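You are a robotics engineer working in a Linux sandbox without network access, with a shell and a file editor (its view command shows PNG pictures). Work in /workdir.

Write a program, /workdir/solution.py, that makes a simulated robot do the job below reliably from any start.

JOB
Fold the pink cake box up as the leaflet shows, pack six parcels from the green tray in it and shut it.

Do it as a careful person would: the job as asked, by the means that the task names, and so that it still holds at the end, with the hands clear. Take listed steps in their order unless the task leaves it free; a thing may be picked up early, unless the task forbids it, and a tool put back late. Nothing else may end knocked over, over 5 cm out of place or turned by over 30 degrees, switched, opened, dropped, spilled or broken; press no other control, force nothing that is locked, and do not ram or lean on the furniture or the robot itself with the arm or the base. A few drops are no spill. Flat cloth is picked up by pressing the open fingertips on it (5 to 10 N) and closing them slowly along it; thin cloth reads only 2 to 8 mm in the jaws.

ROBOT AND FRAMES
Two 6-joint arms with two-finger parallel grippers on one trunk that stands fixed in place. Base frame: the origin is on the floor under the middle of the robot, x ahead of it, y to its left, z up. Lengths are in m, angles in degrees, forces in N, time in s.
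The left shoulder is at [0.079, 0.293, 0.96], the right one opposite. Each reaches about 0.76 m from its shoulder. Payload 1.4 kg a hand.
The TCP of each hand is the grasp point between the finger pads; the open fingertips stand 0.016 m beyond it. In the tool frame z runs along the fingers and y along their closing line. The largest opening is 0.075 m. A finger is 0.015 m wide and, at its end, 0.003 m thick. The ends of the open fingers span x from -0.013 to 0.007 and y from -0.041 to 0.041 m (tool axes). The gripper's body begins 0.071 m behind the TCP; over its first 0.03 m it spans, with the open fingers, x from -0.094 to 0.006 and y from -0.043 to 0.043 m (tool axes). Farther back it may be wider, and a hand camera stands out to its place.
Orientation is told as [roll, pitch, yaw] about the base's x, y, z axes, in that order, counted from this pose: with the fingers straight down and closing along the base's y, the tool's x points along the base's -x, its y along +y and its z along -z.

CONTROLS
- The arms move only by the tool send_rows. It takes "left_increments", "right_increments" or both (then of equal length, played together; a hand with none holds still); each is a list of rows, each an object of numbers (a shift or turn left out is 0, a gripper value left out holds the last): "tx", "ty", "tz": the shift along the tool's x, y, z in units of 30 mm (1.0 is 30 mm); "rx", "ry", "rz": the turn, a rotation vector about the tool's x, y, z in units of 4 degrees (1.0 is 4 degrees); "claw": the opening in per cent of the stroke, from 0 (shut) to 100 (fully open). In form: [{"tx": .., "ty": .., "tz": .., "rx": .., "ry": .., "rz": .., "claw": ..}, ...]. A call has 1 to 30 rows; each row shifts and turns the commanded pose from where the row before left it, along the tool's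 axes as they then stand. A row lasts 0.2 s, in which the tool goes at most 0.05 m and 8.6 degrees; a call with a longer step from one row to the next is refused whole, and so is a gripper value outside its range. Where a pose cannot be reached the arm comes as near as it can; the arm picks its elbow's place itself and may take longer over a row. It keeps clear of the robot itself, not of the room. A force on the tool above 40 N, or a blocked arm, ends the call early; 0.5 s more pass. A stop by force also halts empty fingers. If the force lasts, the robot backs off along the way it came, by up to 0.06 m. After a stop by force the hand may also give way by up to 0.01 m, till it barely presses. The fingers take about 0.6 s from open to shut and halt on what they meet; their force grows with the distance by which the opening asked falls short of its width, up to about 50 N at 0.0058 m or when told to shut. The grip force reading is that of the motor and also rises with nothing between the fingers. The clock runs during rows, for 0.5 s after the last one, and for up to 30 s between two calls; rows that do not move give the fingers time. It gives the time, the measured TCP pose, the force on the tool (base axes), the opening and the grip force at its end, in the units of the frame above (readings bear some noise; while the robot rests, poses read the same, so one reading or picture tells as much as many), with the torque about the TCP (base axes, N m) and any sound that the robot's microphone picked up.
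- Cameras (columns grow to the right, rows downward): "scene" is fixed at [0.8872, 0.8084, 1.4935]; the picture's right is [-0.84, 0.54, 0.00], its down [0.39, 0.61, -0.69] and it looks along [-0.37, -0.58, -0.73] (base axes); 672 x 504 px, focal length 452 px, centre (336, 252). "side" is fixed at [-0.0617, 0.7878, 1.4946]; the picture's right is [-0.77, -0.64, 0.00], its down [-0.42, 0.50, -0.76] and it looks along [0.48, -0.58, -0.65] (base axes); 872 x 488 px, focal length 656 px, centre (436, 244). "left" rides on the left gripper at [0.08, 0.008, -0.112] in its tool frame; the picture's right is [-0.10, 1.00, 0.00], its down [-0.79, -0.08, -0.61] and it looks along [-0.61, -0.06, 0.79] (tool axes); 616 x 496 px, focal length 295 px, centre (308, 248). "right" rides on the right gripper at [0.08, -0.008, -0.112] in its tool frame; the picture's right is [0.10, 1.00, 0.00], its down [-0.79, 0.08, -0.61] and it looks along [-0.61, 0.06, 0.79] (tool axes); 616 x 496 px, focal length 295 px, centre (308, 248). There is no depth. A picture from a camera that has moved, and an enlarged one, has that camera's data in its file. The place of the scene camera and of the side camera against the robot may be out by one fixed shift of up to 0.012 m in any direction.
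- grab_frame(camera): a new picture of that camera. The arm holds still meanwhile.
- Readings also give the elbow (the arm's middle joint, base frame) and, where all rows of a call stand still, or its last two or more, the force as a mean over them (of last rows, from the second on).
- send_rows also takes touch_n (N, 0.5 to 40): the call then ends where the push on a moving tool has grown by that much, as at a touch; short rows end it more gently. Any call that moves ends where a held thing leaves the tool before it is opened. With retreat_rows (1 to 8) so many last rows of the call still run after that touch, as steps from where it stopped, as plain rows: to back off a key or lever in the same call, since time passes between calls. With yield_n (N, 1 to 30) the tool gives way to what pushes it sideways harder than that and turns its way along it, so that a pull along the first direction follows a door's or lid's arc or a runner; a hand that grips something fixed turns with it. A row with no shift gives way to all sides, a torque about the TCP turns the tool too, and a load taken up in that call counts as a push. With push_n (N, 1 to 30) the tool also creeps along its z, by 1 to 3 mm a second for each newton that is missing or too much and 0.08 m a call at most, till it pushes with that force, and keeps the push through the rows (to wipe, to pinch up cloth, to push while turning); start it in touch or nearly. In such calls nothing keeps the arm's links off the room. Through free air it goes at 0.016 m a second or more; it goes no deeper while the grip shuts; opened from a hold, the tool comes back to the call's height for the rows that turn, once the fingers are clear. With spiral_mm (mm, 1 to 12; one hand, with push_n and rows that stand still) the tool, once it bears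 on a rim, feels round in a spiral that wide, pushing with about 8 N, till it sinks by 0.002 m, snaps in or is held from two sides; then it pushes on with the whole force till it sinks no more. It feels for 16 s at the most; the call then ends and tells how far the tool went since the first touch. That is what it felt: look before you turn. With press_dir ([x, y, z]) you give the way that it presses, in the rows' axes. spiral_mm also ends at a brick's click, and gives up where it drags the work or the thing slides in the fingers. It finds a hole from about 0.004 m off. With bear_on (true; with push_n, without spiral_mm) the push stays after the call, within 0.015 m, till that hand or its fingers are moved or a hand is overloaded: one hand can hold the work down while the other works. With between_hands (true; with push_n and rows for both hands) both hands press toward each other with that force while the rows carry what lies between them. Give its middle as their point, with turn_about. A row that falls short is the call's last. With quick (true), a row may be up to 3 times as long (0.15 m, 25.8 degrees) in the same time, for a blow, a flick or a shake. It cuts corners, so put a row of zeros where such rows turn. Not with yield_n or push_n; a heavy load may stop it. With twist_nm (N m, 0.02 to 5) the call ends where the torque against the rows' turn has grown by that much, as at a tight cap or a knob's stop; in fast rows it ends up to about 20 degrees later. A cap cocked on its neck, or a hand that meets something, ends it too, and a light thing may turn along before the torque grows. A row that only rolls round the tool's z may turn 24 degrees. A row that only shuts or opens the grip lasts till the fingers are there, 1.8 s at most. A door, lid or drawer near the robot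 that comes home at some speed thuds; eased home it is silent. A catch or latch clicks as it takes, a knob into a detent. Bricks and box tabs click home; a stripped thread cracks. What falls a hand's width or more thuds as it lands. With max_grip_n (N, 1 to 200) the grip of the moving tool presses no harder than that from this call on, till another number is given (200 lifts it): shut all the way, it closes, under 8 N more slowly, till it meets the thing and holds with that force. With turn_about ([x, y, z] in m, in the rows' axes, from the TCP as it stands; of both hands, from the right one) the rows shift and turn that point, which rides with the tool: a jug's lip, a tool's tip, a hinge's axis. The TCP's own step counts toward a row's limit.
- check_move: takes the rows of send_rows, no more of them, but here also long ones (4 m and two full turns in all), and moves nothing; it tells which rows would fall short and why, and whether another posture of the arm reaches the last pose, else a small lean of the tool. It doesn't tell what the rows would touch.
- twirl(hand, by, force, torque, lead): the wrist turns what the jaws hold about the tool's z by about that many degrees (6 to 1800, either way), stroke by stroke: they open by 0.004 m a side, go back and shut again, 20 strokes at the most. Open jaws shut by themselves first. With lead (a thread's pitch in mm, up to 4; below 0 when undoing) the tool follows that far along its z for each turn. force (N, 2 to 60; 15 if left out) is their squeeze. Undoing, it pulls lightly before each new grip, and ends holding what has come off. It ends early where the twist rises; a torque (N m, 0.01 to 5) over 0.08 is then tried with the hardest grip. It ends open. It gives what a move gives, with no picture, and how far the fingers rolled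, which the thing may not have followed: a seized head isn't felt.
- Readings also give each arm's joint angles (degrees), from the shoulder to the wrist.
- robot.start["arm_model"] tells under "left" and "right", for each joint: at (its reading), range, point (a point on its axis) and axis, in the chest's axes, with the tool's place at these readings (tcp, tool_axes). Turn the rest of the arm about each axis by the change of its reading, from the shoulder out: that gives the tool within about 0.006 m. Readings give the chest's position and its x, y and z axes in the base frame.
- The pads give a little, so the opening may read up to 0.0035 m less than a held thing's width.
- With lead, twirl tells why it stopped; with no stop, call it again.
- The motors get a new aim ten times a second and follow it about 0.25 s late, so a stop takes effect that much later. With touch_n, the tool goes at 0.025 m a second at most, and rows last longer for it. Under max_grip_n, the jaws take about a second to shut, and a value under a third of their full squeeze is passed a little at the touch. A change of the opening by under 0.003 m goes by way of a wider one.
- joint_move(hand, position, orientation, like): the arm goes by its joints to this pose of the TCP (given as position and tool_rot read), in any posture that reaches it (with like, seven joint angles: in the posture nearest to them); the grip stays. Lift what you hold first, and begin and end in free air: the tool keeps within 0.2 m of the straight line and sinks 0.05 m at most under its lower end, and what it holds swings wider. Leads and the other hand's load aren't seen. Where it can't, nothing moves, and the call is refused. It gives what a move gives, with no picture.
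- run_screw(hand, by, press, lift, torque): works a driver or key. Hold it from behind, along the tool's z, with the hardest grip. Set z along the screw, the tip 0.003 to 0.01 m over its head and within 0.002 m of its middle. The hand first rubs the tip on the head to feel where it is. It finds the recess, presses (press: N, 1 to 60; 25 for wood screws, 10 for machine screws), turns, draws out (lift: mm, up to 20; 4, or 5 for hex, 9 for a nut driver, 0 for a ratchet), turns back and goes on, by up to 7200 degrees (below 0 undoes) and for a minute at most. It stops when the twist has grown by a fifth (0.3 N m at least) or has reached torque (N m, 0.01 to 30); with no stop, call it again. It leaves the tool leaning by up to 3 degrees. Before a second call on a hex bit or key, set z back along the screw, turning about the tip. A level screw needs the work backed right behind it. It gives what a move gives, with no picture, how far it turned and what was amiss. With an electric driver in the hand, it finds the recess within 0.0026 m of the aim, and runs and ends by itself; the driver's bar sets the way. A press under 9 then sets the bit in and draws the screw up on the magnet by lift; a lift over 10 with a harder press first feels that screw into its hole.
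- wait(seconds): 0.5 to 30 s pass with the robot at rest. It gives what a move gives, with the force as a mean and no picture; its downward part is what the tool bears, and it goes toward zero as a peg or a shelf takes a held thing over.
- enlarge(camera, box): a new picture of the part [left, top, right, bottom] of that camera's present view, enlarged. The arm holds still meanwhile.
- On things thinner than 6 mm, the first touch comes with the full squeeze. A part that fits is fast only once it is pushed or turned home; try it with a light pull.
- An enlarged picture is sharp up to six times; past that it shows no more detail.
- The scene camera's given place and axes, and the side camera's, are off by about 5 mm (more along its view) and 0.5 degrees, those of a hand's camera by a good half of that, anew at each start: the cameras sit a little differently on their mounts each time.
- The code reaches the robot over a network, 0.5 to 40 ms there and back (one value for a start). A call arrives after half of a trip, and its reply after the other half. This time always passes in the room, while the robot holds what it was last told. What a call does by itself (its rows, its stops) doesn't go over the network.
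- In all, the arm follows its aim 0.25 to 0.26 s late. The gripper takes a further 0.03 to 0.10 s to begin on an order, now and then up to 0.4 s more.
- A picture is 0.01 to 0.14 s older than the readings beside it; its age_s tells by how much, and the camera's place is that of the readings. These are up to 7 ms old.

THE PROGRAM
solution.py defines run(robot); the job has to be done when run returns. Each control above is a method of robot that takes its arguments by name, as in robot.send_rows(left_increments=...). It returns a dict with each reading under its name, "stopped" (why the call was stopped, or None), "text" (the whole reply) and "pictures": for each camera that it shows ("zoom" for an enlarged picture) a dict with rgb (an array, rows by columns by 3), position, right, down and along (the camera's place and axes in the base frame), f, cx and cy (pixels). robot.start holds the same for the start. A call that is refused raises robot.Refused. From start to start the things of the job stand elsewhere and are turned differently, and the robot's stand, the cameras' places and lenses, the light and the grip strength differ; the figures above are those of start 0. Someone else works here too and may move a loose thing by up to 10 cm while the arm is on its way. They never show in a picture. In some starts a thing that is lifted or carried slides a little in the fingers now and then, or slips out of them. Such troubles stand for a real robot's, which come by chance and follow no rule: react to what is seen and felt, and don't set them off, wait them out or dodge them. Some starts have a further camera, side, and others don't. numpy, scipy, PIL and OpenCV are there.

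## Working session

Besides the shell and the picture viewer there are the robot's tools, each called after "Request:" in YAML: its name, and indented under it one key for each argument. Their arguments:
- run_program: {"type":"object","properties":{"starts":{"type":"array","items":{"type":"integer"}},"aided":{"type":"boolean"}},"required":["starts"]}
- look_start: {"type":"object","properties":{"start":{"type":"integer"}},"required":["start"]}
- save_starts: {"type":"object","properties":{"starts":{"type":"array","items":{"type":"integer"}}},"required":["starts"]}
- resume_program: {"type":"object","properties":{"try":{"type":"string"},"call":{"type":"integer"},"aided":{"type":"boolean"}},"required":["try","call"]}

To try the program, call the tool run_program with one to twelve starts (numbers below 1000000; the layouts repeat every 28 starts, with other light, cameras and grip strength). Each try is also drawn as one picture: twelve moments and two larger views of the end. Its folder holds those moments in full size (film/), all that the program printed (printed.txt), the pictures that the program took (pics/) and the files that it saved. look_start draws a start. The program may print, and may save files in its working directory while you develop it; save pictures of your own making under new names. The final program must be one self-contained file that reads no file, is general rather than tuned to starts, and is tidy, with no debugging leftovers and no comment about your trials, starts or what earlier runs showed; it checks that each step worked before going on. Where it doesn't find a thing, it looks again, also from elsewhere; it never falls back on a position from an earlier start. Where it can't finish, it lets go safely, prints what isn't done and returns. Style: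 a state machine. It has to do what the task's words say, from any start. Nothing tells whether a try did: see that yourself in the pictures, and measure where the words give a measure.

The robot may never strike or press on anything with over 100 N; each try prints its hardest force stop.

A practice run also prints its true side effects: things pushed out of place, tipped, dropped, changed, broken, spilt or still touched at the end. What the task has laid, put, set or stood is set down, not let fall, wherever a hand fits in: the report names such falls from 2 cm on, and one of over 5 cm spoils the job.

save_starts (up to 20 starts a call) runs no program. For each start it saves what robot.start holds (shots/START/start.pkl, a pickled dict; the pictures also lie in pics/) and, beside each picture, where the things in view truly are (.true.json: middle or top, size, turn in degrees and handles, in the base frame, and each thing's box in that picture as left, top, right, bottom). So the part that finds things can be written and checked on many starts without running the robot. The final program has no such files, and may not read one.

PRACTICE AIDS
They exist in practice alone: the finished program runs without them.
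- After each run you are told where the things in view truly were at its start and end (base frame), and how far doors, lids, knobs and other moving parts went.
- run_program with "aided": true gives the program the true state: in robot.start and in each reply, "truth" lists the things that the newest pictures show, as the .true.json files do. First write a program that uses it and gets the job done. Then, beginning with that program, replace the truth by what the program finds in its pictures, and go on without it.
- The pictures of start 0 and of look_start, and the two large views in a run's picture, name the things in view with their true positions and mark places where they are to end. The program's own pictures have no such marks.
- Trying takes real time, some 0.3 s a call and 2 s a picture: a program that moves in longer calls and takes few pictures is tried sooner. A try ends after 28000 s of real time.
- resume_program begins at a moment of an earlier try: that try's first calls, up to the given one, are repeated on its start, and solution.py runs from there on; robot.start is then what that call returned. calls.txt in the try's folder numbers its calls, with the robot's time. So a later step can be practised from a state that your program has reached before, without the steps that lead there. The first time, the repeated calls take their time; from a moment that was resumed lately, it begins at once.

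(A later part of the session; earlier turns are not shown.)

```bash
cd /workdir; cat src/1_basics.py src/2_box.py src/3_arm.py
```

```text
"""Fold the pink cake box, pack the six parcels and shut it."""
from itertools import product

import cv2
import numpy as np
from scipy.spatial.transform import Rotation

TABLE = 0.72
UP = np.array([0., 0., 1.])
FINGERS_DOWN = np.diag([-1., 1., -1.])


class Trouble(Exception):
    """A step did not turn out as it should."""


def unit(v):
    v = np.asarray(v, float)
    return v / np.linalg.norm(v)


def turn(vector):
    """Rotation matrix of a rotation vector."""
    return cv2.Rodrigues(np.asarray(vector, float))[0]


def turn_vector(matrix):
    return Rotation.from_matrix(matrix).as_rotvec()


def about(axis, degrees):
    return turn(unit(axis) * np.radians(degrees))


def nearest_rotation(matrix):
    u, _, v = np.linalg.svd(matrix)
    return u @ v


def cross(a, b):
    return a[..., [1, 2, 0]] * b[..., [2, 0, 1]] - a[..., [2, 0, 1]] * b[..., [1, 2, 0]]


def spun(vectors, axis, angles):
    """Vectors turned about a unit axis, each by its own angle."""
    cos, sin = np.cos(angles)[..., None], np.sin(angles)[..., None]
    return vectors * cos + cross(axis, vectors) * sin + axis * (vectors * axis).sum(-1, keepdims=True) * (1 - cos)


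def angle_about(axis, start, end):
    """The turn about a unit axis that takes one vector toward another."""
    return np.arctan2((cross(start, end) * axis).sum(-1), (start * end).sum(-1) - (start @ axis) * (end @ axis))


def mm(*values):
    return np.array(values, float) / 1000



def ray(degrees):
    return np.array([np.cos(np.radians(degrees)), np.sin(np.radians(degrees))])

# ---------------------------------------------------------------- the box
CARD = 0.003


def _mirror(outline):
    return [(-x, y) for x, y in outline[::-1]]


def _both(half):
    return half + _mirror(half)


def _panels():
    """name -> (parent, a point of the hinge, outward direction, outline); flat, in mm."""
    side = [(94.55, -83.2), (143.6, -83.2), (143.6, 83.2), (94.55, 83.2)]
    front_ear = [(97.5, -142), (131.7, -142), (141.7, -122.5), (141.7, -83.2), (97.5, -83.2)]
    back_ear = [(97.5, 83.2), (141.7, 83.2), (141.7, 119.7), (132, 139), (97.5, 139)]
    wing = [(90, 142), (99.5, 144.6), (107, 150), (114.8, 158.7), (123, 172), (131, 187),
            (131, 275), (90, 290.5)]
    panels = {
        'floor': (None, (0, 0), (0, 1), _both([(94.55, -86.6), (94.55, 86.6)])),
        'front': ('floor', (0, -86.6), (0, -1), _both([(96, -135.7), (96, -91), (94.55, -86.6)])),
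        'rim': ('front', (0, -135.7), (0, -1), _both([(92, -142.3), (92, -135.7)])),
        'inner': ('rim', (0, -142.3), (0, -1),
                  _both([(34.6, -188), (36, -191), (68, -191), (69.3, -188), (89.2, -188), (91.7, -142.3)])),
        'back': ('floor', (0, 86.6), (0, 1), _both([(94.5, 86.6), (94.5, 136)])),
        'lid': ('back', (0, 136), (0, 1), _both([(90.3, 136), (90.3, 298)])),
        'tuck': ('lid', (0, 298), (0, 1), _both([(85.3, 298), (74, 338)])),
    }
    for name, sign, flip in (('far', 1, list), ('near', -1, _mirror)):
        panels[name] = ('floor', (sign * 94.55, 0), (sign, 0), flip(side))
        panels[name + ' front ear'] = (name, (0, -83.2), (0, -1), flip(front_ear))
        panels[name + ' back ear'] = (name, (0, 83.2), (0, 1), flip(back_ear))
        panels[name + ' wing'] = ('lid', (sign * 90, 0), (sign, 0), flip(wing))
    return {name: (parent, np.array([*hinge, 0]) / 1000, np.array([*out, 0.]), np.array(outline) / 1000)
            for name, (parent, hinge, out, outline) in panels.items()}


PANELS = _panels()
SLOTS = [np.array(o) / 1000 for s in ([(33.8, -81.8), (33.8, -77.1), (70.3, -77.1), (70.3, -81.8)],)
         for o in (s, _mirror(s))]


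def carried_by(hinges):
    """The panels that move when these creases are folded."""
    moved = set(hinges)
    for name, (parent, *_) in PANELS.items():
        if parent in moved:
            moved.add(name)
    return moved


def inside(outline, points):
    """Which of the points lie within the polygon."""
    x, y = points[:, 0, None], points[:, 1, None]
    (x0, y0), (x1, y1) = outline.T, np.roll(outline, -1, 0).T
    crosses = ((y0 > y) != (y1 > y)) & (x < x0 + (y - y0) * (x1 - x0) / (y1 - y0 + 1e-12))
    return crosses.sum(1) % 2 == 1


def _edge_samples(spacing=0.004):
    """Points along the cut edges: their panel, place and outward normal in the flat blank."""
    owner, place, normal = [], [], []
    for index, (name, (_, _, _, outline)) in enumerate(PANELS.items()):
        for loop in [outline] + (SLOTS if name == 'floor' else []):
            for a, b in zip(loop, np.roll(loop, -1, 0)):
                count = int(np.linalg.norm(b - a) / spacing)
                out = unit([(b - a)[1], (a - b)[0]])
                for t in (np.arange(count) + 0.5) / max(count, 1):
                    point = a + t * (b - a)
                    beyond = (point + 0.0008 * out)[None]
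                    if loop is not outline or not any(inside(p[3], beyond)[0] for p in PANELS.values()):
                        owner.append(index), place.append([*point, 0]), normal.append([*out, 0])
    return np.array(owner), np.array(place), np.array(normal)


EDGE_OWNER, EDGE_PLACE, EDGE_NORMAL = _edge_samples()


def panel_frames(angles):
    """Turn and shift of each panel from the flat blank to the box's frame."""
    frames = {}
    for name, (parent, hinge, out, _) in PANELS.items():
        if parent is None:
            frames[name] = np.eye(3), np.zeros(3)
            continue
        turn, shift = frames[parent]
        fold = turn @ cv2.Rodrigues(np.array([out[1], -out[0], 0]) * np.radians(angles.get(name, 0.)))[0]
        frames[name] = fold, turn @ hinge + shift - fold @ hinge
    return frames


# ---------------------------------------------------------------- the arms
FINGERTIP = 0.016
STROKE = 0.075
TRUNK = 0.15
JOINTS = [0, 1, 3, 4, 5, 6]
# The errors of an arm: a small turn and shift ahead of each joint, each joint's sag per N m,
# and the turn and shift of the camera on its mount.
ARM_ERRORS = 48
SAG, MOUNT = slice(36, 42), slice(42, 48)
USUAL_SAG = np.radians([0, 0.03, 0.05, 0.5, 0.6, 0])
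MOTOR_GIVE = np.radians([0.17, 0.17, 0.14, 3.0, 3.0, 4.5])


def finger_points(side, opening):
    """Corners of a finger in the tool's frame."""
    profile = mm((6, 16, 3), (-7, 16, 3), (6, -14, 8), (-33, -14, 7), (6, -53, 24), (-65, -40, 14),
                 (-94, -48, 22), (-94, -66, 22), (6, -66, 24))
    return np.array([(x, side * (opening / 2 + y), z) for x, z, thick in profile for y in (0, thick)])


def block_points(low, high):
    return mm(*[(x, y, z) for x in (low[0], high[0]) for y in (low[1], high[1]) for z in (low[2], high[2])])


PALM = block_points((-96, -45, -85), (7, 45, -63))
WRIST = block_points((-92, -30, -190), (-14, 30, -85))
STALK = block_points((-20, -20, -134), (100, 20, -98))


def _outline_points(sections, spacing):
    """Points round a body that is given by its cross-sections: z, least and most x, least and most y."""
    sections, points = np.array(sections, float), []
    for z in np.linspace(sections[0, 0], sections[-1, 0], int(np.ptp(sections[:, 0]) / spacing) + 2):
        x0, x1, y0, y1 = (np.interp(z, sections[:, 0], column) for column in sections.T[1:])
        xs, ys = (np.linspace(a, b, int((b - a) / spacing) + 2) for a, b in ((x0, x1), (y0, y1)))
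        points += [(x, y, z) for x in xs for y in ys if x in (x0, x1) or y in (y0, y1) or z == sections[-1, 0]]
    return np.array(points) / 1000


FINGER_SKIN = _outline_points([(-66, -94, 6, 0, 24), (-48, -94, 6, 0, 20), (-40, -65, 6, 0, 17), (-26, -45, 6, 0, 12),
                               (-6, -26, 6, 0, 7), (16, -7, 6, 0, 3)], 9)
BODY_SKIN = np.vstack([_outline_points([(-100, -96, 7, -55, 55), (-64, -96, 7, -55, 55)], 12),
                       _outline_points([(-225, -90, 0, -40, 40), (-100, -90, -5, -35, 35)], 18),
                       _outline_points([(-134, 0, 100, -22, 22), (-96, 0, 100, -22, 22)], 12)])


def hand_skin(opening):
    """Points all over the hand, and the gap that each should keep from other things."""
    finger = FINGER_SKIN + [0, opening / 2, 0]
    points = np.vstack([finger, finger * [1, -1, 1], BODY_SKIN])
    return points, np.clip(0.12 * (FINGERTIP - points[:, 2]) - 0.001, -0.003, 0.01)


class Arm:
    """Kinematics of one arm, as its motors read it and as it truly stands."""

    def __init__(self, name, start, errors):
        model, chest = start['arm_model'][name], np.round(start['chest position'], 3)
        self.name, self.errors = name, errors
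        self.home = np.radians(model['at'])[JOINTS]
        self.limits = np.radians(model['range'])[JOINTS]
        self.points = np.array(model['point'])[JOINTS] + chest
        self.axes = np.array([unit(a) for a in np.array(model['axis'])[JOINTS]])
        self.tcp = np.array(model['tcp']) + chest
        self.tool = nearest_rotation(np.array(model['tool_axes']).T)
        self.read(start)
        self.command = self.reading

    def error_spread(self):
        spread = np.zeros(ARM_ERRORS)
        for i, axis in enumerate(self.axes):
            spread[6 * i:6 * i + 6] = [np.radians(0.3)] * 3 + [0.0008] * 3
        spread[:6] = [np.radians(1.0)] * 3 + [0.003] * 3
        spread[SAG] = np.radians([1e-3, 0.05, 0.15, 0.3, 0.3, 0.1])
        spread[MOUNT] = [np.radians(0.35)] * 3 + [0.004] * 3
        cover = np.diag(spread ** 2)
        for i, axis in enumerate(self.axes):
            cover[6 * i:6 * i + 3, 6 * i:6 * i + 3] += np.outer(axis, axis) * np.radians(1.2 if i < 2 else 2.2) ** 2
        return cover

    def read(self, reply):
        name = self.name
        self.joints = np.radians(reply[name + '_joint angles'])[JOINTS]
        self.reading = (np.array(reply[name + '_position']),
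                        Rotation.from_euler('xyz', reply[name + '_tool_rot'], degrees=True).as_matrix() @ FINGERS_DOWN)
        self.opening = reply[name + '_grip_width']
        self.force = np.array(reply.get(name + '_mean force', reply[name + '_ft_force']))

    def chain(self, joints, errors=None):
        """TCP, tool axes, and for each joint its point, its axis and the axes of the link ahead of it."""
        links, points = np.zeros((6, 3, 3)), np.zeros((6, 3))
        axes, shift = np.eye(3), np.zeros(3)
        for i in range(6):
            links[i], points[i] = axes, axes @ self.points[i] + shift
            if errors is not None:
                points[i] += axes @ errors[6 * i + 3:6 * i + 6]
                axes = axes @ turn(errors[6 * i:6 * i + 3])
            axes = axes @ turn(self.axes[i] * (joints[i] - self.home[i]))
            shift = points[i] - axes @ self.points[i]
        return axes @ self.tcp + shift, axes @ self.tool, points, np.einsum('ijk,ik->ij', links, self.axes), links

    def weight_torques(self, joints):
        tcp, tool, points, axes, _ = self.chain(joints)
        centres = np.array([points[0], (points[1] + points[2]) / 2, (points[2] + points[3]) / 2,
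                            points[4], points[5], tcp + tool @ mm(-40, 0, -100)])
        weights = 9.81 * np.array([0, 1.5, 1.0, 0.45, 0.4, 0.7])
        levers = np.array([weights[i:] @ (centres[i:] - points[i]) for i in range(6)])
        return (cross(levers, -UP) * axes).sum(1)

    def true_chain(self, joints):
        return self.chain(joints + (USUAL_SAG + self.errors[SAG]) * self.weight_torques(joints), self.errors)

    def corrected(self, place, axes):
        """Where a frame on the hand truly is that the motors read at this place."""
        (read_tcp, read_tool), (tcp, tool) = self.chain(self.joints)[:2], self.true_chain(self.joints)[:2]
        change = tool @ read_tool.T
        return tcp + change @ (place - read_tcp), change @ axes

    @property
    def pose(self):
        return self.corrected(*self.reading)

    def reach(self, tcps, tools):
        """Rough joint readings for many poses at once, and the degrees that are left to the nearest limit."""
        (base, shoulder, elbow, wrist, side, roll), (swing, pitch, _, _, yaw, twist) = self.points, self.axes
        crossing = side + yaw * ((roll - side) @ yaw)
        hubs = tcps + tools @ ((crossing - self.tcp) @ self.tool)
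        turns = np.zeros(hubs.shape[:-1] + (6,))
        turns[..., 0] = angle_about(swing, crossing - base, hubs - base)
        centres = base + spun(hubs - base, swing, -turns[..., 0])
        ahead, across = (spun(tools @ (v @ self.tool), swing, -turns[..., 0]) for v in (twist, yaw))
        turns[..., 4] = (np.arcsin(np.clip(ahead @ pitch, -1, 1)) - np.arcsin(twist @ pitch)) * np.sign(cross(yaw, twist) @ pitch)
        bend = angle_about(pitch, spun(twist, yaw, turns[..., 4]), ahead)
        turns[..., 5] = angle_about(twist, yaw, spun(spun(across, pitch, -bend), yaw, -turns[..., 4]))
        span = centres - spun(crossing - wrist, pitch, bend) - shoulder
        upper, lower = elbow - shoulder, wrist - elbow
        cosine = ((span ** 2).sum(-1) - upper @ upper - lower @ lower) / (2 * np.linalg.norm(upper) * np.linalg.norm(lower))
        turns[..., 2] = np.arccos(np.clip(cosine, -1, 1)) - angle_about(pitch, upper, lower)
        turns[..., 1] = angle_about(pitch, upper + spun(lower, pitch, turns[..., 2]), span)
        turns[..., 3] = bend - turns[..., 1] - turns[..., 2]
        offsets = (self.errors[:36].reshape(6, 6)[:, :3] * self.axes).sum(1)
        joints = (self.home + turns - offsets + np.pi) % (2 * np.pi) - np.pi
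        room = np.minimum(np.degrees(joints - self.limits[:, 0]) - [0, 0, 20, 0, 0, 0], np.degrees(self.limits[:, 1] - joints) - [0, 0, 8, 0, 0, 0])
        return joints, np.minimum(room.min(-1), (hubs[..., 0] - TRUNK) * 500)

    def solve(self, tcp, tool, seed=None, margin=2.):
        """Joint readings that bring the hand truly to this pose, or None."""
        low, high = self.limits[:, 0] + np.radians(margin), self.limits[:, 1] - np.radians(margin)
        if seed is None:
            seed = self.reach(tcp, tool)[0]
        joints, last = np.clip(seed, low, high), np.inf
        for _ in range(40):
            place, axes, points, joint_axes, _ = self.true_chain(joints)
            miss = np.r_[tcp - place, 0.2 * turn_vector(tool @ axes.T)]
            size = np.linalg.norm(miss)
            if size < 1e-4:
                return joints
            if abs(last - size) < 2e-5:
                break
            slopes = np.vstack([cross(joint_axes, place - points).T, 0.2 * joint_axes.T])
            step = slopes.T @ np.linalg.solve(slopes @ slopes.T + 5e-5 * np.eye(6), miss)
            joints, last = np.clip(joints + step * min(1, 0.4 / np.abs(step).max()), low, high), size
        return None

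    def pushing(self, joints, force, point):
        """Joint aims with which the soft arm, standing at these angles, pushes so at a point of the tool."""
        tcp, tool, points, axes, _ = self.true_chain(joints)
        return joints + (MOTOR_GIVE + USUAL_SAG) * (cross(axes, tcp + tool @ point - points) @ force)

    def blocks(self):
        """The hand and forearm as blocks: middle, axes and half size."""
        tcp, tool, points = self.true_chain(self.joints)[:3]
        half = 500 * self.opening
        corners = [((-28, -half - 7, -8), (6, half + 7, 16)), ((-55, -half - 14, -33), (6, half + 14, -8)),
                   ((-96, -half - 24, -66), (7, half + 24, -33)), ((-96, -62, -100), (7, 62, -64)),
                   ((-90, -42, -260), (0, 42, -100)), ((0, -22, -134), (100, 22, -96))]
        blocks = [(tcp + tool @ (mm(*low) + mm(*high)) / 2, tool, (mm(*high) - mm(*low)) / 2) for low, high in corners]
        for start, end in zip(points[2:5], points[3:6]):
            axes = np.linalg.qr(np.column_stack([end - start, UP, [1, 2, 3]]))[0]
            blocks.append(((start + end) / 2, axes, np.array([np.linalg.norm(end - start) / 2, 0, 0]) + 0.045))
        return blocks

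    def hand_parts(self, opening=None):
        opening = self.opening if opening is None else opening
        return [finger_points(1, opening), finger_points(-1, opening), PALM, WRIST, STALK]

    def bodies(self):
        """The arm as convex point clouds in the room, the hand's parts first."""
        tcp, tool, points = self.true_chain(self.joints)[:3]
        ball = np.vstack([np.eye(3), -np.eye(3), block_points((-600,) * 3, (600,) * 3)])
        links = [np.vstack([points[i] + 0.05 * ball, points[i + 1] + 0.05 * ball]) for i in range(1, 5)]
        return [tcp + part @ tool.T for part in self.hand_parts()] + links
```

```bash
cd /workdir; cat src/4_sight.py
```

```text
# ---------------------------------------------------------------- seeing
HINGES = [name for name in PANELS if name != 'floor']
# The state that the pictures keep up to date: errors of both arms and of the scene camera, the box's
# turn and place, the angles of its creases, and the play in the arm at the latest picture.
ERRORS = {'left': slice(0, 48), 'right': slice(48, 96)}
SCENE, BOX, CREASES, PLAY = slice(96, 102), slice(102, 108), slice(108, 122), slice(122, 128)
STATES = 128
OTHER = {'left': 'right', 'right': 'left'}


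def sample(image, pixels):
    pixels = (np.atleast_3d(pixels) if pixels.ndim > 2 else pixels[None]).astype(np.float32) - 0.5
    return cv2.remap(image, pixels[..., 0], pixels[..., 1], cv2.INTER_LINEAR, borderMode=cv2.BORDER_REPLICATE)


class View:
    """A picture, and where its camera stood."""

    def __init__(self, world, camera, picture):
        self.world, self.arm = world, world.arms.get(camera)
        self.rgb, self.f = picture['rgb'], picture['f']
        self.centre = np.array([picture['cx'], picture['cy']])
        self.given = (np.array(picture['position']),
                      nearest_rotation(np.column_stack([picture[k] for k in ('right', 'down', 'along')])))
        self.log = np.log(self.rgb.astype(np.float32) + 25)
        self.pinkness = np.clip(self.log[..., 2] - self.log[..., 1], -0.3, 0.08)
        self.locate()
        self.hidden = self.behind_robot()

    def locate(self):
        """Update the camera's true pose, and how it turns and shifts with the state."""
        state, slopes = self.world.state, np.zeros((6, STATES))
        if self.arm is None:
            self.axes, self.place = turn(state[SCENE][:3]) @ self.given[1], self.given[0] + state[SCENE][3:]
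            slopes[:, SCENE] = np.eye(6)
        else:
            arm, first = self.arm, ERRORS[self.arm.name].start
            place, axes = arm.corrected(*self.given)
            tcp, tool, points, joint_axes, links = arm.true_chain(arm.joints)
            mount, play = arm.errors[MOUNT], state[PLAY]
            place, axes = place + tool @ mount[3:], turn(tool @ mount[:3]) @ axes
            self.place = tcp + turn(play[:3]) @ (place - tcp) + play[3:]
            self.axes = turn(play[:3]) @ axes
            for i, torque in enumerate(arm.weight_torques(arm.joints)):
                k = first + 6 * i
                slopes[:3, k:k + 3] = slopes[3:, k + 3:k + 6] = links[i]
                slopes[3:, k:k + 3] = cross(links[i].T, place - points[i]).T
                slopes[:, first + SAG.start + i] = torque * np.r_[joint_axes[i], cross(joint_axes[i], place - points[i])]
            k = first + MOUNT.start
            slopes[:3, k:k + 3] = slopes[3:, k + 3:k + 6] = tool
            slopes[:, PLAY] = np.eye(6)
            slopes[3:, PLAY.start:PLAY.start + 3] = cross(np.eye(3), place - tcp).T
        self.slopes = slopes

    def depth(self, points):
        return (points - self.place) @ self.axes[:, 2]

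    def project(self, points):
        seen = (points - self.place) @ self.axes
        return self.centre + self.f * seen[..., :2] / np.maximum(seen[..., 2:], 0.004)

    def on_level(self, pixels, height):
        """Where the rays of these pixels meet a level plane."""
        rays = np.concatenate([(pixels - self.centre) / self.f, np.ones_like(pixels[..., :1])], -1) @ self.axes.T
        return self.place + rays * (height - self.place[2]) / np.minimum(rays[..., 2:], -1e-3)

    def pixel_slopes(self, points, normals):
        """Pixels that the points move along the normals for each metre in the room."""
        seen = (points - self.place) @ self.axes
        slope = np.column_stack([normals, -(normals * seen[:, :2]).sum(1) / seen[:, 2]]) * self.f / seen[:, 2:]
        return slope @ self.axes.T

    def behind_robot(self):
        mask = np.zeros(self.rgb.shape[:2], np.uint8)
        for arm in self.world.arms.values():
            for body in arm.bodies()[:4 if arm is self.arm else None]:
                if (self.depth(body) > 0.02).all() or arm is self.arm:
                    corners = np.clip(self.project(body), -5000, 5000).astype(np.int32)
                    cv2.fillConvexPoly(mask, cv2.convexHull(corners), 1)
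        return cv2.dilate(mask, np.ones((13, 13))) > 0

    def shows(self, points):
        """Which of the points lie in the picture and not behind the robot."""
        pixels, (height, width) = self.project(points), self.hidden.shape
        shown = (self.depth(points) > 0.03) & (pixels > 3).all(1) & (pixels < [width - 3, height - 3]).all(1)
        shown[shown] = ~self.hidden[pixels[shown, 1].astype(int), pixels[shown, 0].astype(int)]
        return shown


class World:
    """What is known of the arms' errors and of the box; every picture refines it (a Kalman filter)."""

    def __init__(self, start):
        self.state, self.cover = np.zeros(STATES), np.zeros((STATES, STATES))
        self.arms = {name: Arm(name, start, self.state[part]) for name, part in ERRORS.items()}
        for name, part in ERRORS.items():
            self.cover[part, part] = self.arms[name].error_spread()
        self.doubt(SCENE, [np.radians(0.6)] * 3 + [0.01] * 3)
        self.doubt(BOX, [1e-3] * 3 + [1e-4] * 3)
        self.doubt(CREASES, [0.3] * len(HINGES))
        self.state[BOX.stop - 1] = TABLE + CARD / 2
        self.blocks = {}

    def doubt(self, part, spread):
        self.cover[part, part] += np.diag(np.square(spread))

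    def box_may_move(self, distance, degrees):
        self.doubt(BOX, [0, 0, np.radians(degrees), distance, distance, 0])

    def expect(self, hinge, angle, spread):
        k = CREASES.start + HINGES.index(hinge)
        self.state[k], self.cover[k], self.cover[:, k] = angle, 0, 0
        self.cover[k, k] = spread ** 2

    @property
    def angles(self):
        return dict(zip(HINGES, self.state[CREASES]))

    @property
    def box_axes(self):
        tilt_x, tilt_y, yaw = self.state[BOX][:3]
        return turn([tilt_x, tilt_y, 0]) @ turn([0, 0, yaw])

    @property
    def box_place(self):
        return self.state[BOX][3:].copy()

    def in_room(self, points):
        return self.box_place + np.asarray(points) @ self.box_axes.T

    def in_box(self, points):
        return (np.asarray(points) - self.box_place) @ self.box_axes

    def frames(self, angles=None):
        axes, place = self.box_axes, self.box_place
        return {name: (axes @ fold, place + axes @ shift)
                for name, (fold, shift) in panel_frames(angles or self.angles).items()}

    def gaps(self, points, ignore=(), angles=None):
        """How far the points are from the table and the things on it."""
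        gaps = points[..., 2] - TABLE - CARD
        for name, (fold, shift) in self.frames(angles).items():
            outline = PANELS[name][3]
            if name not in ignore and (outline @ fold[2, :2]).max() + shift[2] > TABLE + 0.006:
                low, high = np.r_[outline.min(0), -CARD / 2], np.r_[outline.max(0), CARD / 2]
                gaps = np.minimum(gaps, gap_to_block((points - shift) @ fold, low, high))
        for place, axes, half in self.blocks.values():
            gaps = np.minimum(gaps, gap_to_block((points - place) @ axes, -half, half))
        return gaps

    def room_for(self, hand, tcps, tools, opening, ignore=(), angles=None):
        """For each pose of a hand, the room that it has to spare; below 0 it comes too near to something."""
        skin, needed = hand_skin(opening)
        points = tcps[..., None, :] + skin @ np.swapaxes(tools, -1, -2)
        gaps = self.gaps(points, ignore, angles)
        for place, axes, half in self.arms[OTHER[hand]].blocks():
            if np.linalg.norm(tcps - place, axis=-1).min() < 0.3 + np.linalg.norm(half):
                gaps = np.minimum(gaps, gap_to_block((points - place) @ axes, -half, half) - 0.008)
        return (gaps - needed).min(-1)

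    def edges(self, view, frames, which=slice(None)):
        """Edge points on the card's face toward the camera: place, pixel, pixel normal, and whether seen."""
        owner = EDGE_OWNER[which]
        folds, shifts = (np.array(v)[owner] for v in zip(*frames.values()))
        points = np.einsum('nij,nj->ni', folds, EDGE_PLACE[which]) + shifts
        outward, face = np.einsum('nij,nj->ni', folds, EDGE_NORMAL[which]), folds[:, :, 2]
        rays = view.place - points
        facing = (rays * face).sum(1) / np.linalg.norm(rays, axis=1)
        points = points + face * np.sign(facing)[:, None] * CARD / 2
        pixels = view.project(points)
        along = view.project(points + 1e-4 * cross(face, outward)) - pixels
        normals = along[:, ::-1] * [1, -1] / (np.linalg.norm(along, axis=1, keepdims=True) + 1e-12)
        normals *= np.sign((normals * (view.project(points + 1e-4 * outward) - pixels)).sum(1))[:, None]
        seen = view.shows(points) & (np.abs(facing) > 0.1)
        for index, (name, (fold, shift)) in enumerate(frames.items()):
            eye, ends = (view.place - shift) @ fold, (points - shift) @ fold
            through = seen & (owner != index) & (ends[:, 2] * eye[2] < 0)
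            share = ends[through, 2:] / (ends[through, 2:] - eye[2])
            seen[through] = ~inside(PANELS[name][3], ends[through] + share * (eye - ends[through]))
        return points, pixels, normals, seen

    def edge_slopes(self, view, frames, points, normals, owner):
        """How far the edge points move along their pixel normals with each part of the state."""
        pull = view.pixel_slopes(points, normals)
        slopes = -np.hstack([cross(points - view.place, pull), pull]) @ view.slopes
        slopes[:, BOX] = np.hstack([cross(points - self.box_place, pull), pull])
        for index, name in enumerate(PANELS):
            mine = owner == index
            while PANELS[name][0] and mine.any():
                (fold, shift), (parent, hinge, out, _) = frames[name], PANELS[name]
                motion = cross(fold @ cross(out, UP), points[mine] - fold @ hinge - shift)
                slopes[mine, CREASES.start + HINGES.index(name)] = np.radians((motion * pull[mine]).sum(1))
                name = parent
        return slopes

    def fresh_play(self):
        self.state[PLAY], self.cover[PLAY], self.cover[:, PLAY] = 0, 0, 0
        self.doubt(PLAY, [np.radians(0.12)] * 3 + [0.0004] * 3)

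    def fit_box(self, view, reaches=(12, 12, 8, 8, 5, 5, 3, 3, 3)):
        """Lay the model's edges on those in the picture. Returns the share found and the number looked for."""
        self.fresh_play()
        before, known = self.state.copy(), np.linalg.inv(self.cover)
        pinkness = cv2.GaussianBlur(view.pinkness, (0, 0), 2)
        blue = cv2.GaussianBlur(view.log[..., 2], (0, 0), 0.7)
        for reach in reaches:
            view.locate()
            frames = self.frames()
            points, pixels, normals, seen = self.edges(view, frames)
            if seen.sum() < 20:
                self.state[:] = before
                return 0., 0
            image, clear = (pinkness, 0.02) if reach > 6 else (blue, 0.05)
            offsets, strengths = find_steps(image, pixels[seen], normals[seen], reach)
            slopes = self.edge_slopes(view, frames, points[seen], normals[seen], EDGE_OWNER[seen])
            trust, step = np.clip(strengths / clear, 0, 1), np.zeros(STATES)
            for _ in range(5):
                misses = offsets - slopes @ step
                weights = trust / (1 + (4 * misses / reach) ** 2) ** 2 / (reach / 2.5) ** 2
                information = known + slopes.T @ (slopes * weights[:, None])
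                step = np.linalg.solve(information, slopes.T @ (weights * offsets) - known @ (self.state - before))
            self.state += step
        self.cover = np.linalg.inv(information)
        self.cover = (self.cover + self.cover.T) / 2
        view.locate()
        return np.mean((np.abs(misses) < 1.2) & (trust > 0.5)), seen.sum()

    def search_box(self, view, distance, degrees, loose):
        """Try places and turns of the box, then angles of the loose creases, for the best match with the picture."""
        cardness = cv2.GaussianBlur(view.pinkness / 0.15 + view.log[..., 2] / 0.6, (0, 0), 1.3)

        def match(pixels, normals):
            contrast = sample(cardness, pixels - 3 * normals) - sample(cardness, pixels + 3 * normals)
            return (np.clip(contrast, -0.3, 1) - 0.25).sum(-1)

        moved = np.isin(EDGE_OWNER, [list(PANELS).index(name) for name in carried_by(loose)])
        points, _, normals, seen = self.edges(view, self.frames(), ~moved)
        if distance and seen.sum() > 20:
            points, normals = (v[seen][::1 + seen.sum() // 150] for v in (points, normals))
            steps, middle, best = np.arange(-distance, distance + 1e-4, 0.002), points.mean(0), (-np.inf,)
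            shifts = np.stack(np.meshgrid(steps, steps, [0.]), -1).reshape(-1, 3)
            for yaw in np.arange(-degrees, degrees + 0.1):
                turned = middle + (points - middle) @ about(UP, yaw).T
                scores = (match(view.project(turned + shifts[:, None]), normals)
                          - 5 * np.linalg.norm(shifts, axis=1) / distance - 5 * abs(yaw) / degrees)
                if scores.max() > best[0]:
                    best = scores.max(), shifts[scores.argmax()], yaw
            self.state[BOX][3:] = middle + about(UP, best[2]) @ (self.box_place - middle) + best[1]
            self.state[BOX][2] += np.radians(best[2])
            self.box_may_move(0.004, 1.5)
        for hinge, (least, most) in loose.items():
            mine = np.isin(EDGE_OWNER, [list(PANELS).index(name) for name in carried_by([hinge])])

            def score(angle):
                _, pixels, normals, seen = self.edges(view, self.frames({**self.angles, hinge: angle}), mine)
                return match(pixels[seen], normals[seen])[0] if seen.any() else -5.

            self.expect(hinge, max(np.arange(least, most + 0.1, 2), key=score), 4)

    def aim_roughly(self, view, degrees):
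        """Turn a camera of uncertain aim till the card's outline falls on pink."""
        pinkness = cv2.GaussianBlur(view.pinkness, (0, 0), 2.5)
        _, pixels, normals, seen = self.edges(view, self.frames())
        rays = np.column_stack([(pixels[seen] - view.centre) / view.f, np.ones(seen.sum())])
        steps = np.radians(np.arange(-degrees, degrees + 0.1))

        def score(change):
            turned = rays @ turn(change)
            moved = view.centre + view.f * turned[:, :2] / turned[:, 2:]
            return (sample(pinkness, moved - 4 * normals[seen]) - sample(pinkness, moved + 4 * normals[seen])).sum()

        if seen.sum() > 20:
            best = max(((a, b, c) for a in steps for b in steps for c in np.radians([-3, 0, 3])), key=score)
            self.measure(view.slopes[:3], view.axes @ best, np.radians(1.5))
            view.locate()

    def measure(self, slopes, misses, spread):
        gain = self.cover @ slopes.T @ np.linalg.inv(slopes @ self.cover @ slopes.T + spread ** 2 * np.eye(len(misses)))
        self.state += gain @ misses
        self.cover = self.cover - gain @ slopes @ self.cover

    def fit_fingertips(self, view):
        """Find the open fingertips in a hand's own picture: they tell how its camera is mounted."""
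        arm, found = view.arm, 0
        grey = cv2.GaussianBlur(view.log.mean(2), (0, 0), 0.8)
        for side in (1, -1):
            self.fresh_play()
            view.locate()
            tcp, tool = arm.pose
            corners = (mm((5, 7.2, -10), (5, 2.7, 15), (5, 2, 16), (5, 0.4, 16), (4, 0, 16), (-6, 0, 16), (-18, 0, 3))
                       + [0, arm.opening / 2, 0]) * [1, side, 1]
            pixels = view.project(tcp + corners @ tool.T)
            line = np.vstack([np.linspace(a, b, n + 2)[1:-1] for a, b, n in zip(pixels, pixels[1:], (10, 2, 4, 2, 6, 4))])
            normals = np.vstack([[unit([(b - a)[1], (a - b)[0]])] * n
                                 for a, b, n in zip(pixels, pixels[1:], (10, 2, 4, 2, 6, 4))]) * -side
            shift = np.zeros(2)
            for reach, pitch in ((24, 1), (1.5, 0.125)):
                shifts = shift + np.stack(np.meshgrid(*[np.arange(-reach, reach + 0.01, pitch)] * 2), -1).reshape(-1, 2)
                moved = line + shifts[:, None]
                contrast = sample(grey, moved + normals) - sample(grey, moved - normals)
                score = np.minimum(contrast, 0.25 if pitch == 1 else 9).mean(1)
                shift = shifts[score.argmax()]
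            if np.percentile(contrast[score.argmax()], 15) > 0.15:
                apex = np.repeat([tcp + tool @ corners[2]], 2, 0)
                pull = view.pixel_slopes(apex, np.eye(2))
                slopes, k = np.zeros((2, STATES)), ERRORS[arm.name].start + MOUNT.start
                slopes[:, k:k + 6] = -np.hstack([cross(apex - view.place, pull) @ tool, pull @ tool])
                self.measure(slopes, shift, 0.5)
                found += 1
        view.locate()
        return found


def gap_to_block(points, low, high):
    beyond = np.maximum(low - points, points - high)
    return np.linalg.norm(np.maximum(beyond, 0), axis=-1) + np.minimum(beyond.max(-1), 0)


def find_steps(image, pixels, normals, reach):
    """Along each normal, how far off the image falls most steeply, and by how much."""
    steps = np.arange(-reach, reach + 0.1, 0.5)
    profile = sample(image, pixels[:, None] + steps[:, None] * normals[:, None])
    falls, steps = profile[:, :-2] - profile[:, 2:], steps[1:-1]
    best = np.clip((falls * np.exp(-0.5 * (steps / reach) ** 2)).argmax(1), 1, len(steps) - 2)
    left, middle, right = (falls[np.arange(len(best)), best + k] for k in (-1, 0, 1))
    between = np.clip(0.5 * (left - right) / np.minimum(left - 2 * middle + right, -1e-9), -1, 1)
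    return steps[best] + 0.5 * between, middle


def table_grid(pitch):
    """Points of a map of the table, rows along x and columns along y."""
    x, y = np.meshgrid(np.arange(0.0, 0.96, pitch), np.arange(-0.7, 0.85, pitch), indexing='ij')
    return np.stack([x, y, np.full_like(x, TABLE + CARD)], -1)


def find_blank(views, pitch=0.005):
    """Place, turn and quality of the flat blank's best match in a map of what is pink."""
    grid = table_grid(pitch)
    votes = np.zeros(grid.shape[:2], np.float32)
    for view in views:
        red, green, blue = np.moveaxis(sample(view.log, view.project(grid)), -1, 0)
        pink = np.minimum((blue - green + 0.08) / 0.1, (red - green - 0.05) / 0.1)
        pink = np.where(green > np.log(262), (blue - green + 0.05) / 0.05, pink)
        votes += np.clip(pink, -1, 1) * view.shows(grid.reshape(-1, 3)).reshape(votes.shape)
    votes, half, best = np.clip(votes, -1, 1), int(0.37 / pitch), (-np.inf,)
    padded = np.pad(votes, half)
    for yaw in range(0, 360, 3):
        shape = np.zeros((2 * half + 1,) * 2, np.uint8)
        for *_, outline in PANELS.values():
            corners = outline @ about(UP, yaw)[:2, :2].T / pitch + half
            cv2.fillPoly(shape, [np.round(corners[:, ::-1] * 16).astype(np.int32)], 1, shift=4)
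        stencil = 2 * shape.astype(np.float32) - cv2.dilate(shape, np.ones((9, 9)))
        scores = cv2.matchTemplate(padded, stencil, cv2.TM_CCORR) / np.abs(stencil).sum()
        if scores.max() > best[0]:
            best = scores.max(), grid[np.unravel_index(scores.argmax(), scores.shape)], yaw
    return best[1], (best[2] + 180) % 360 - 180, best[0]
```

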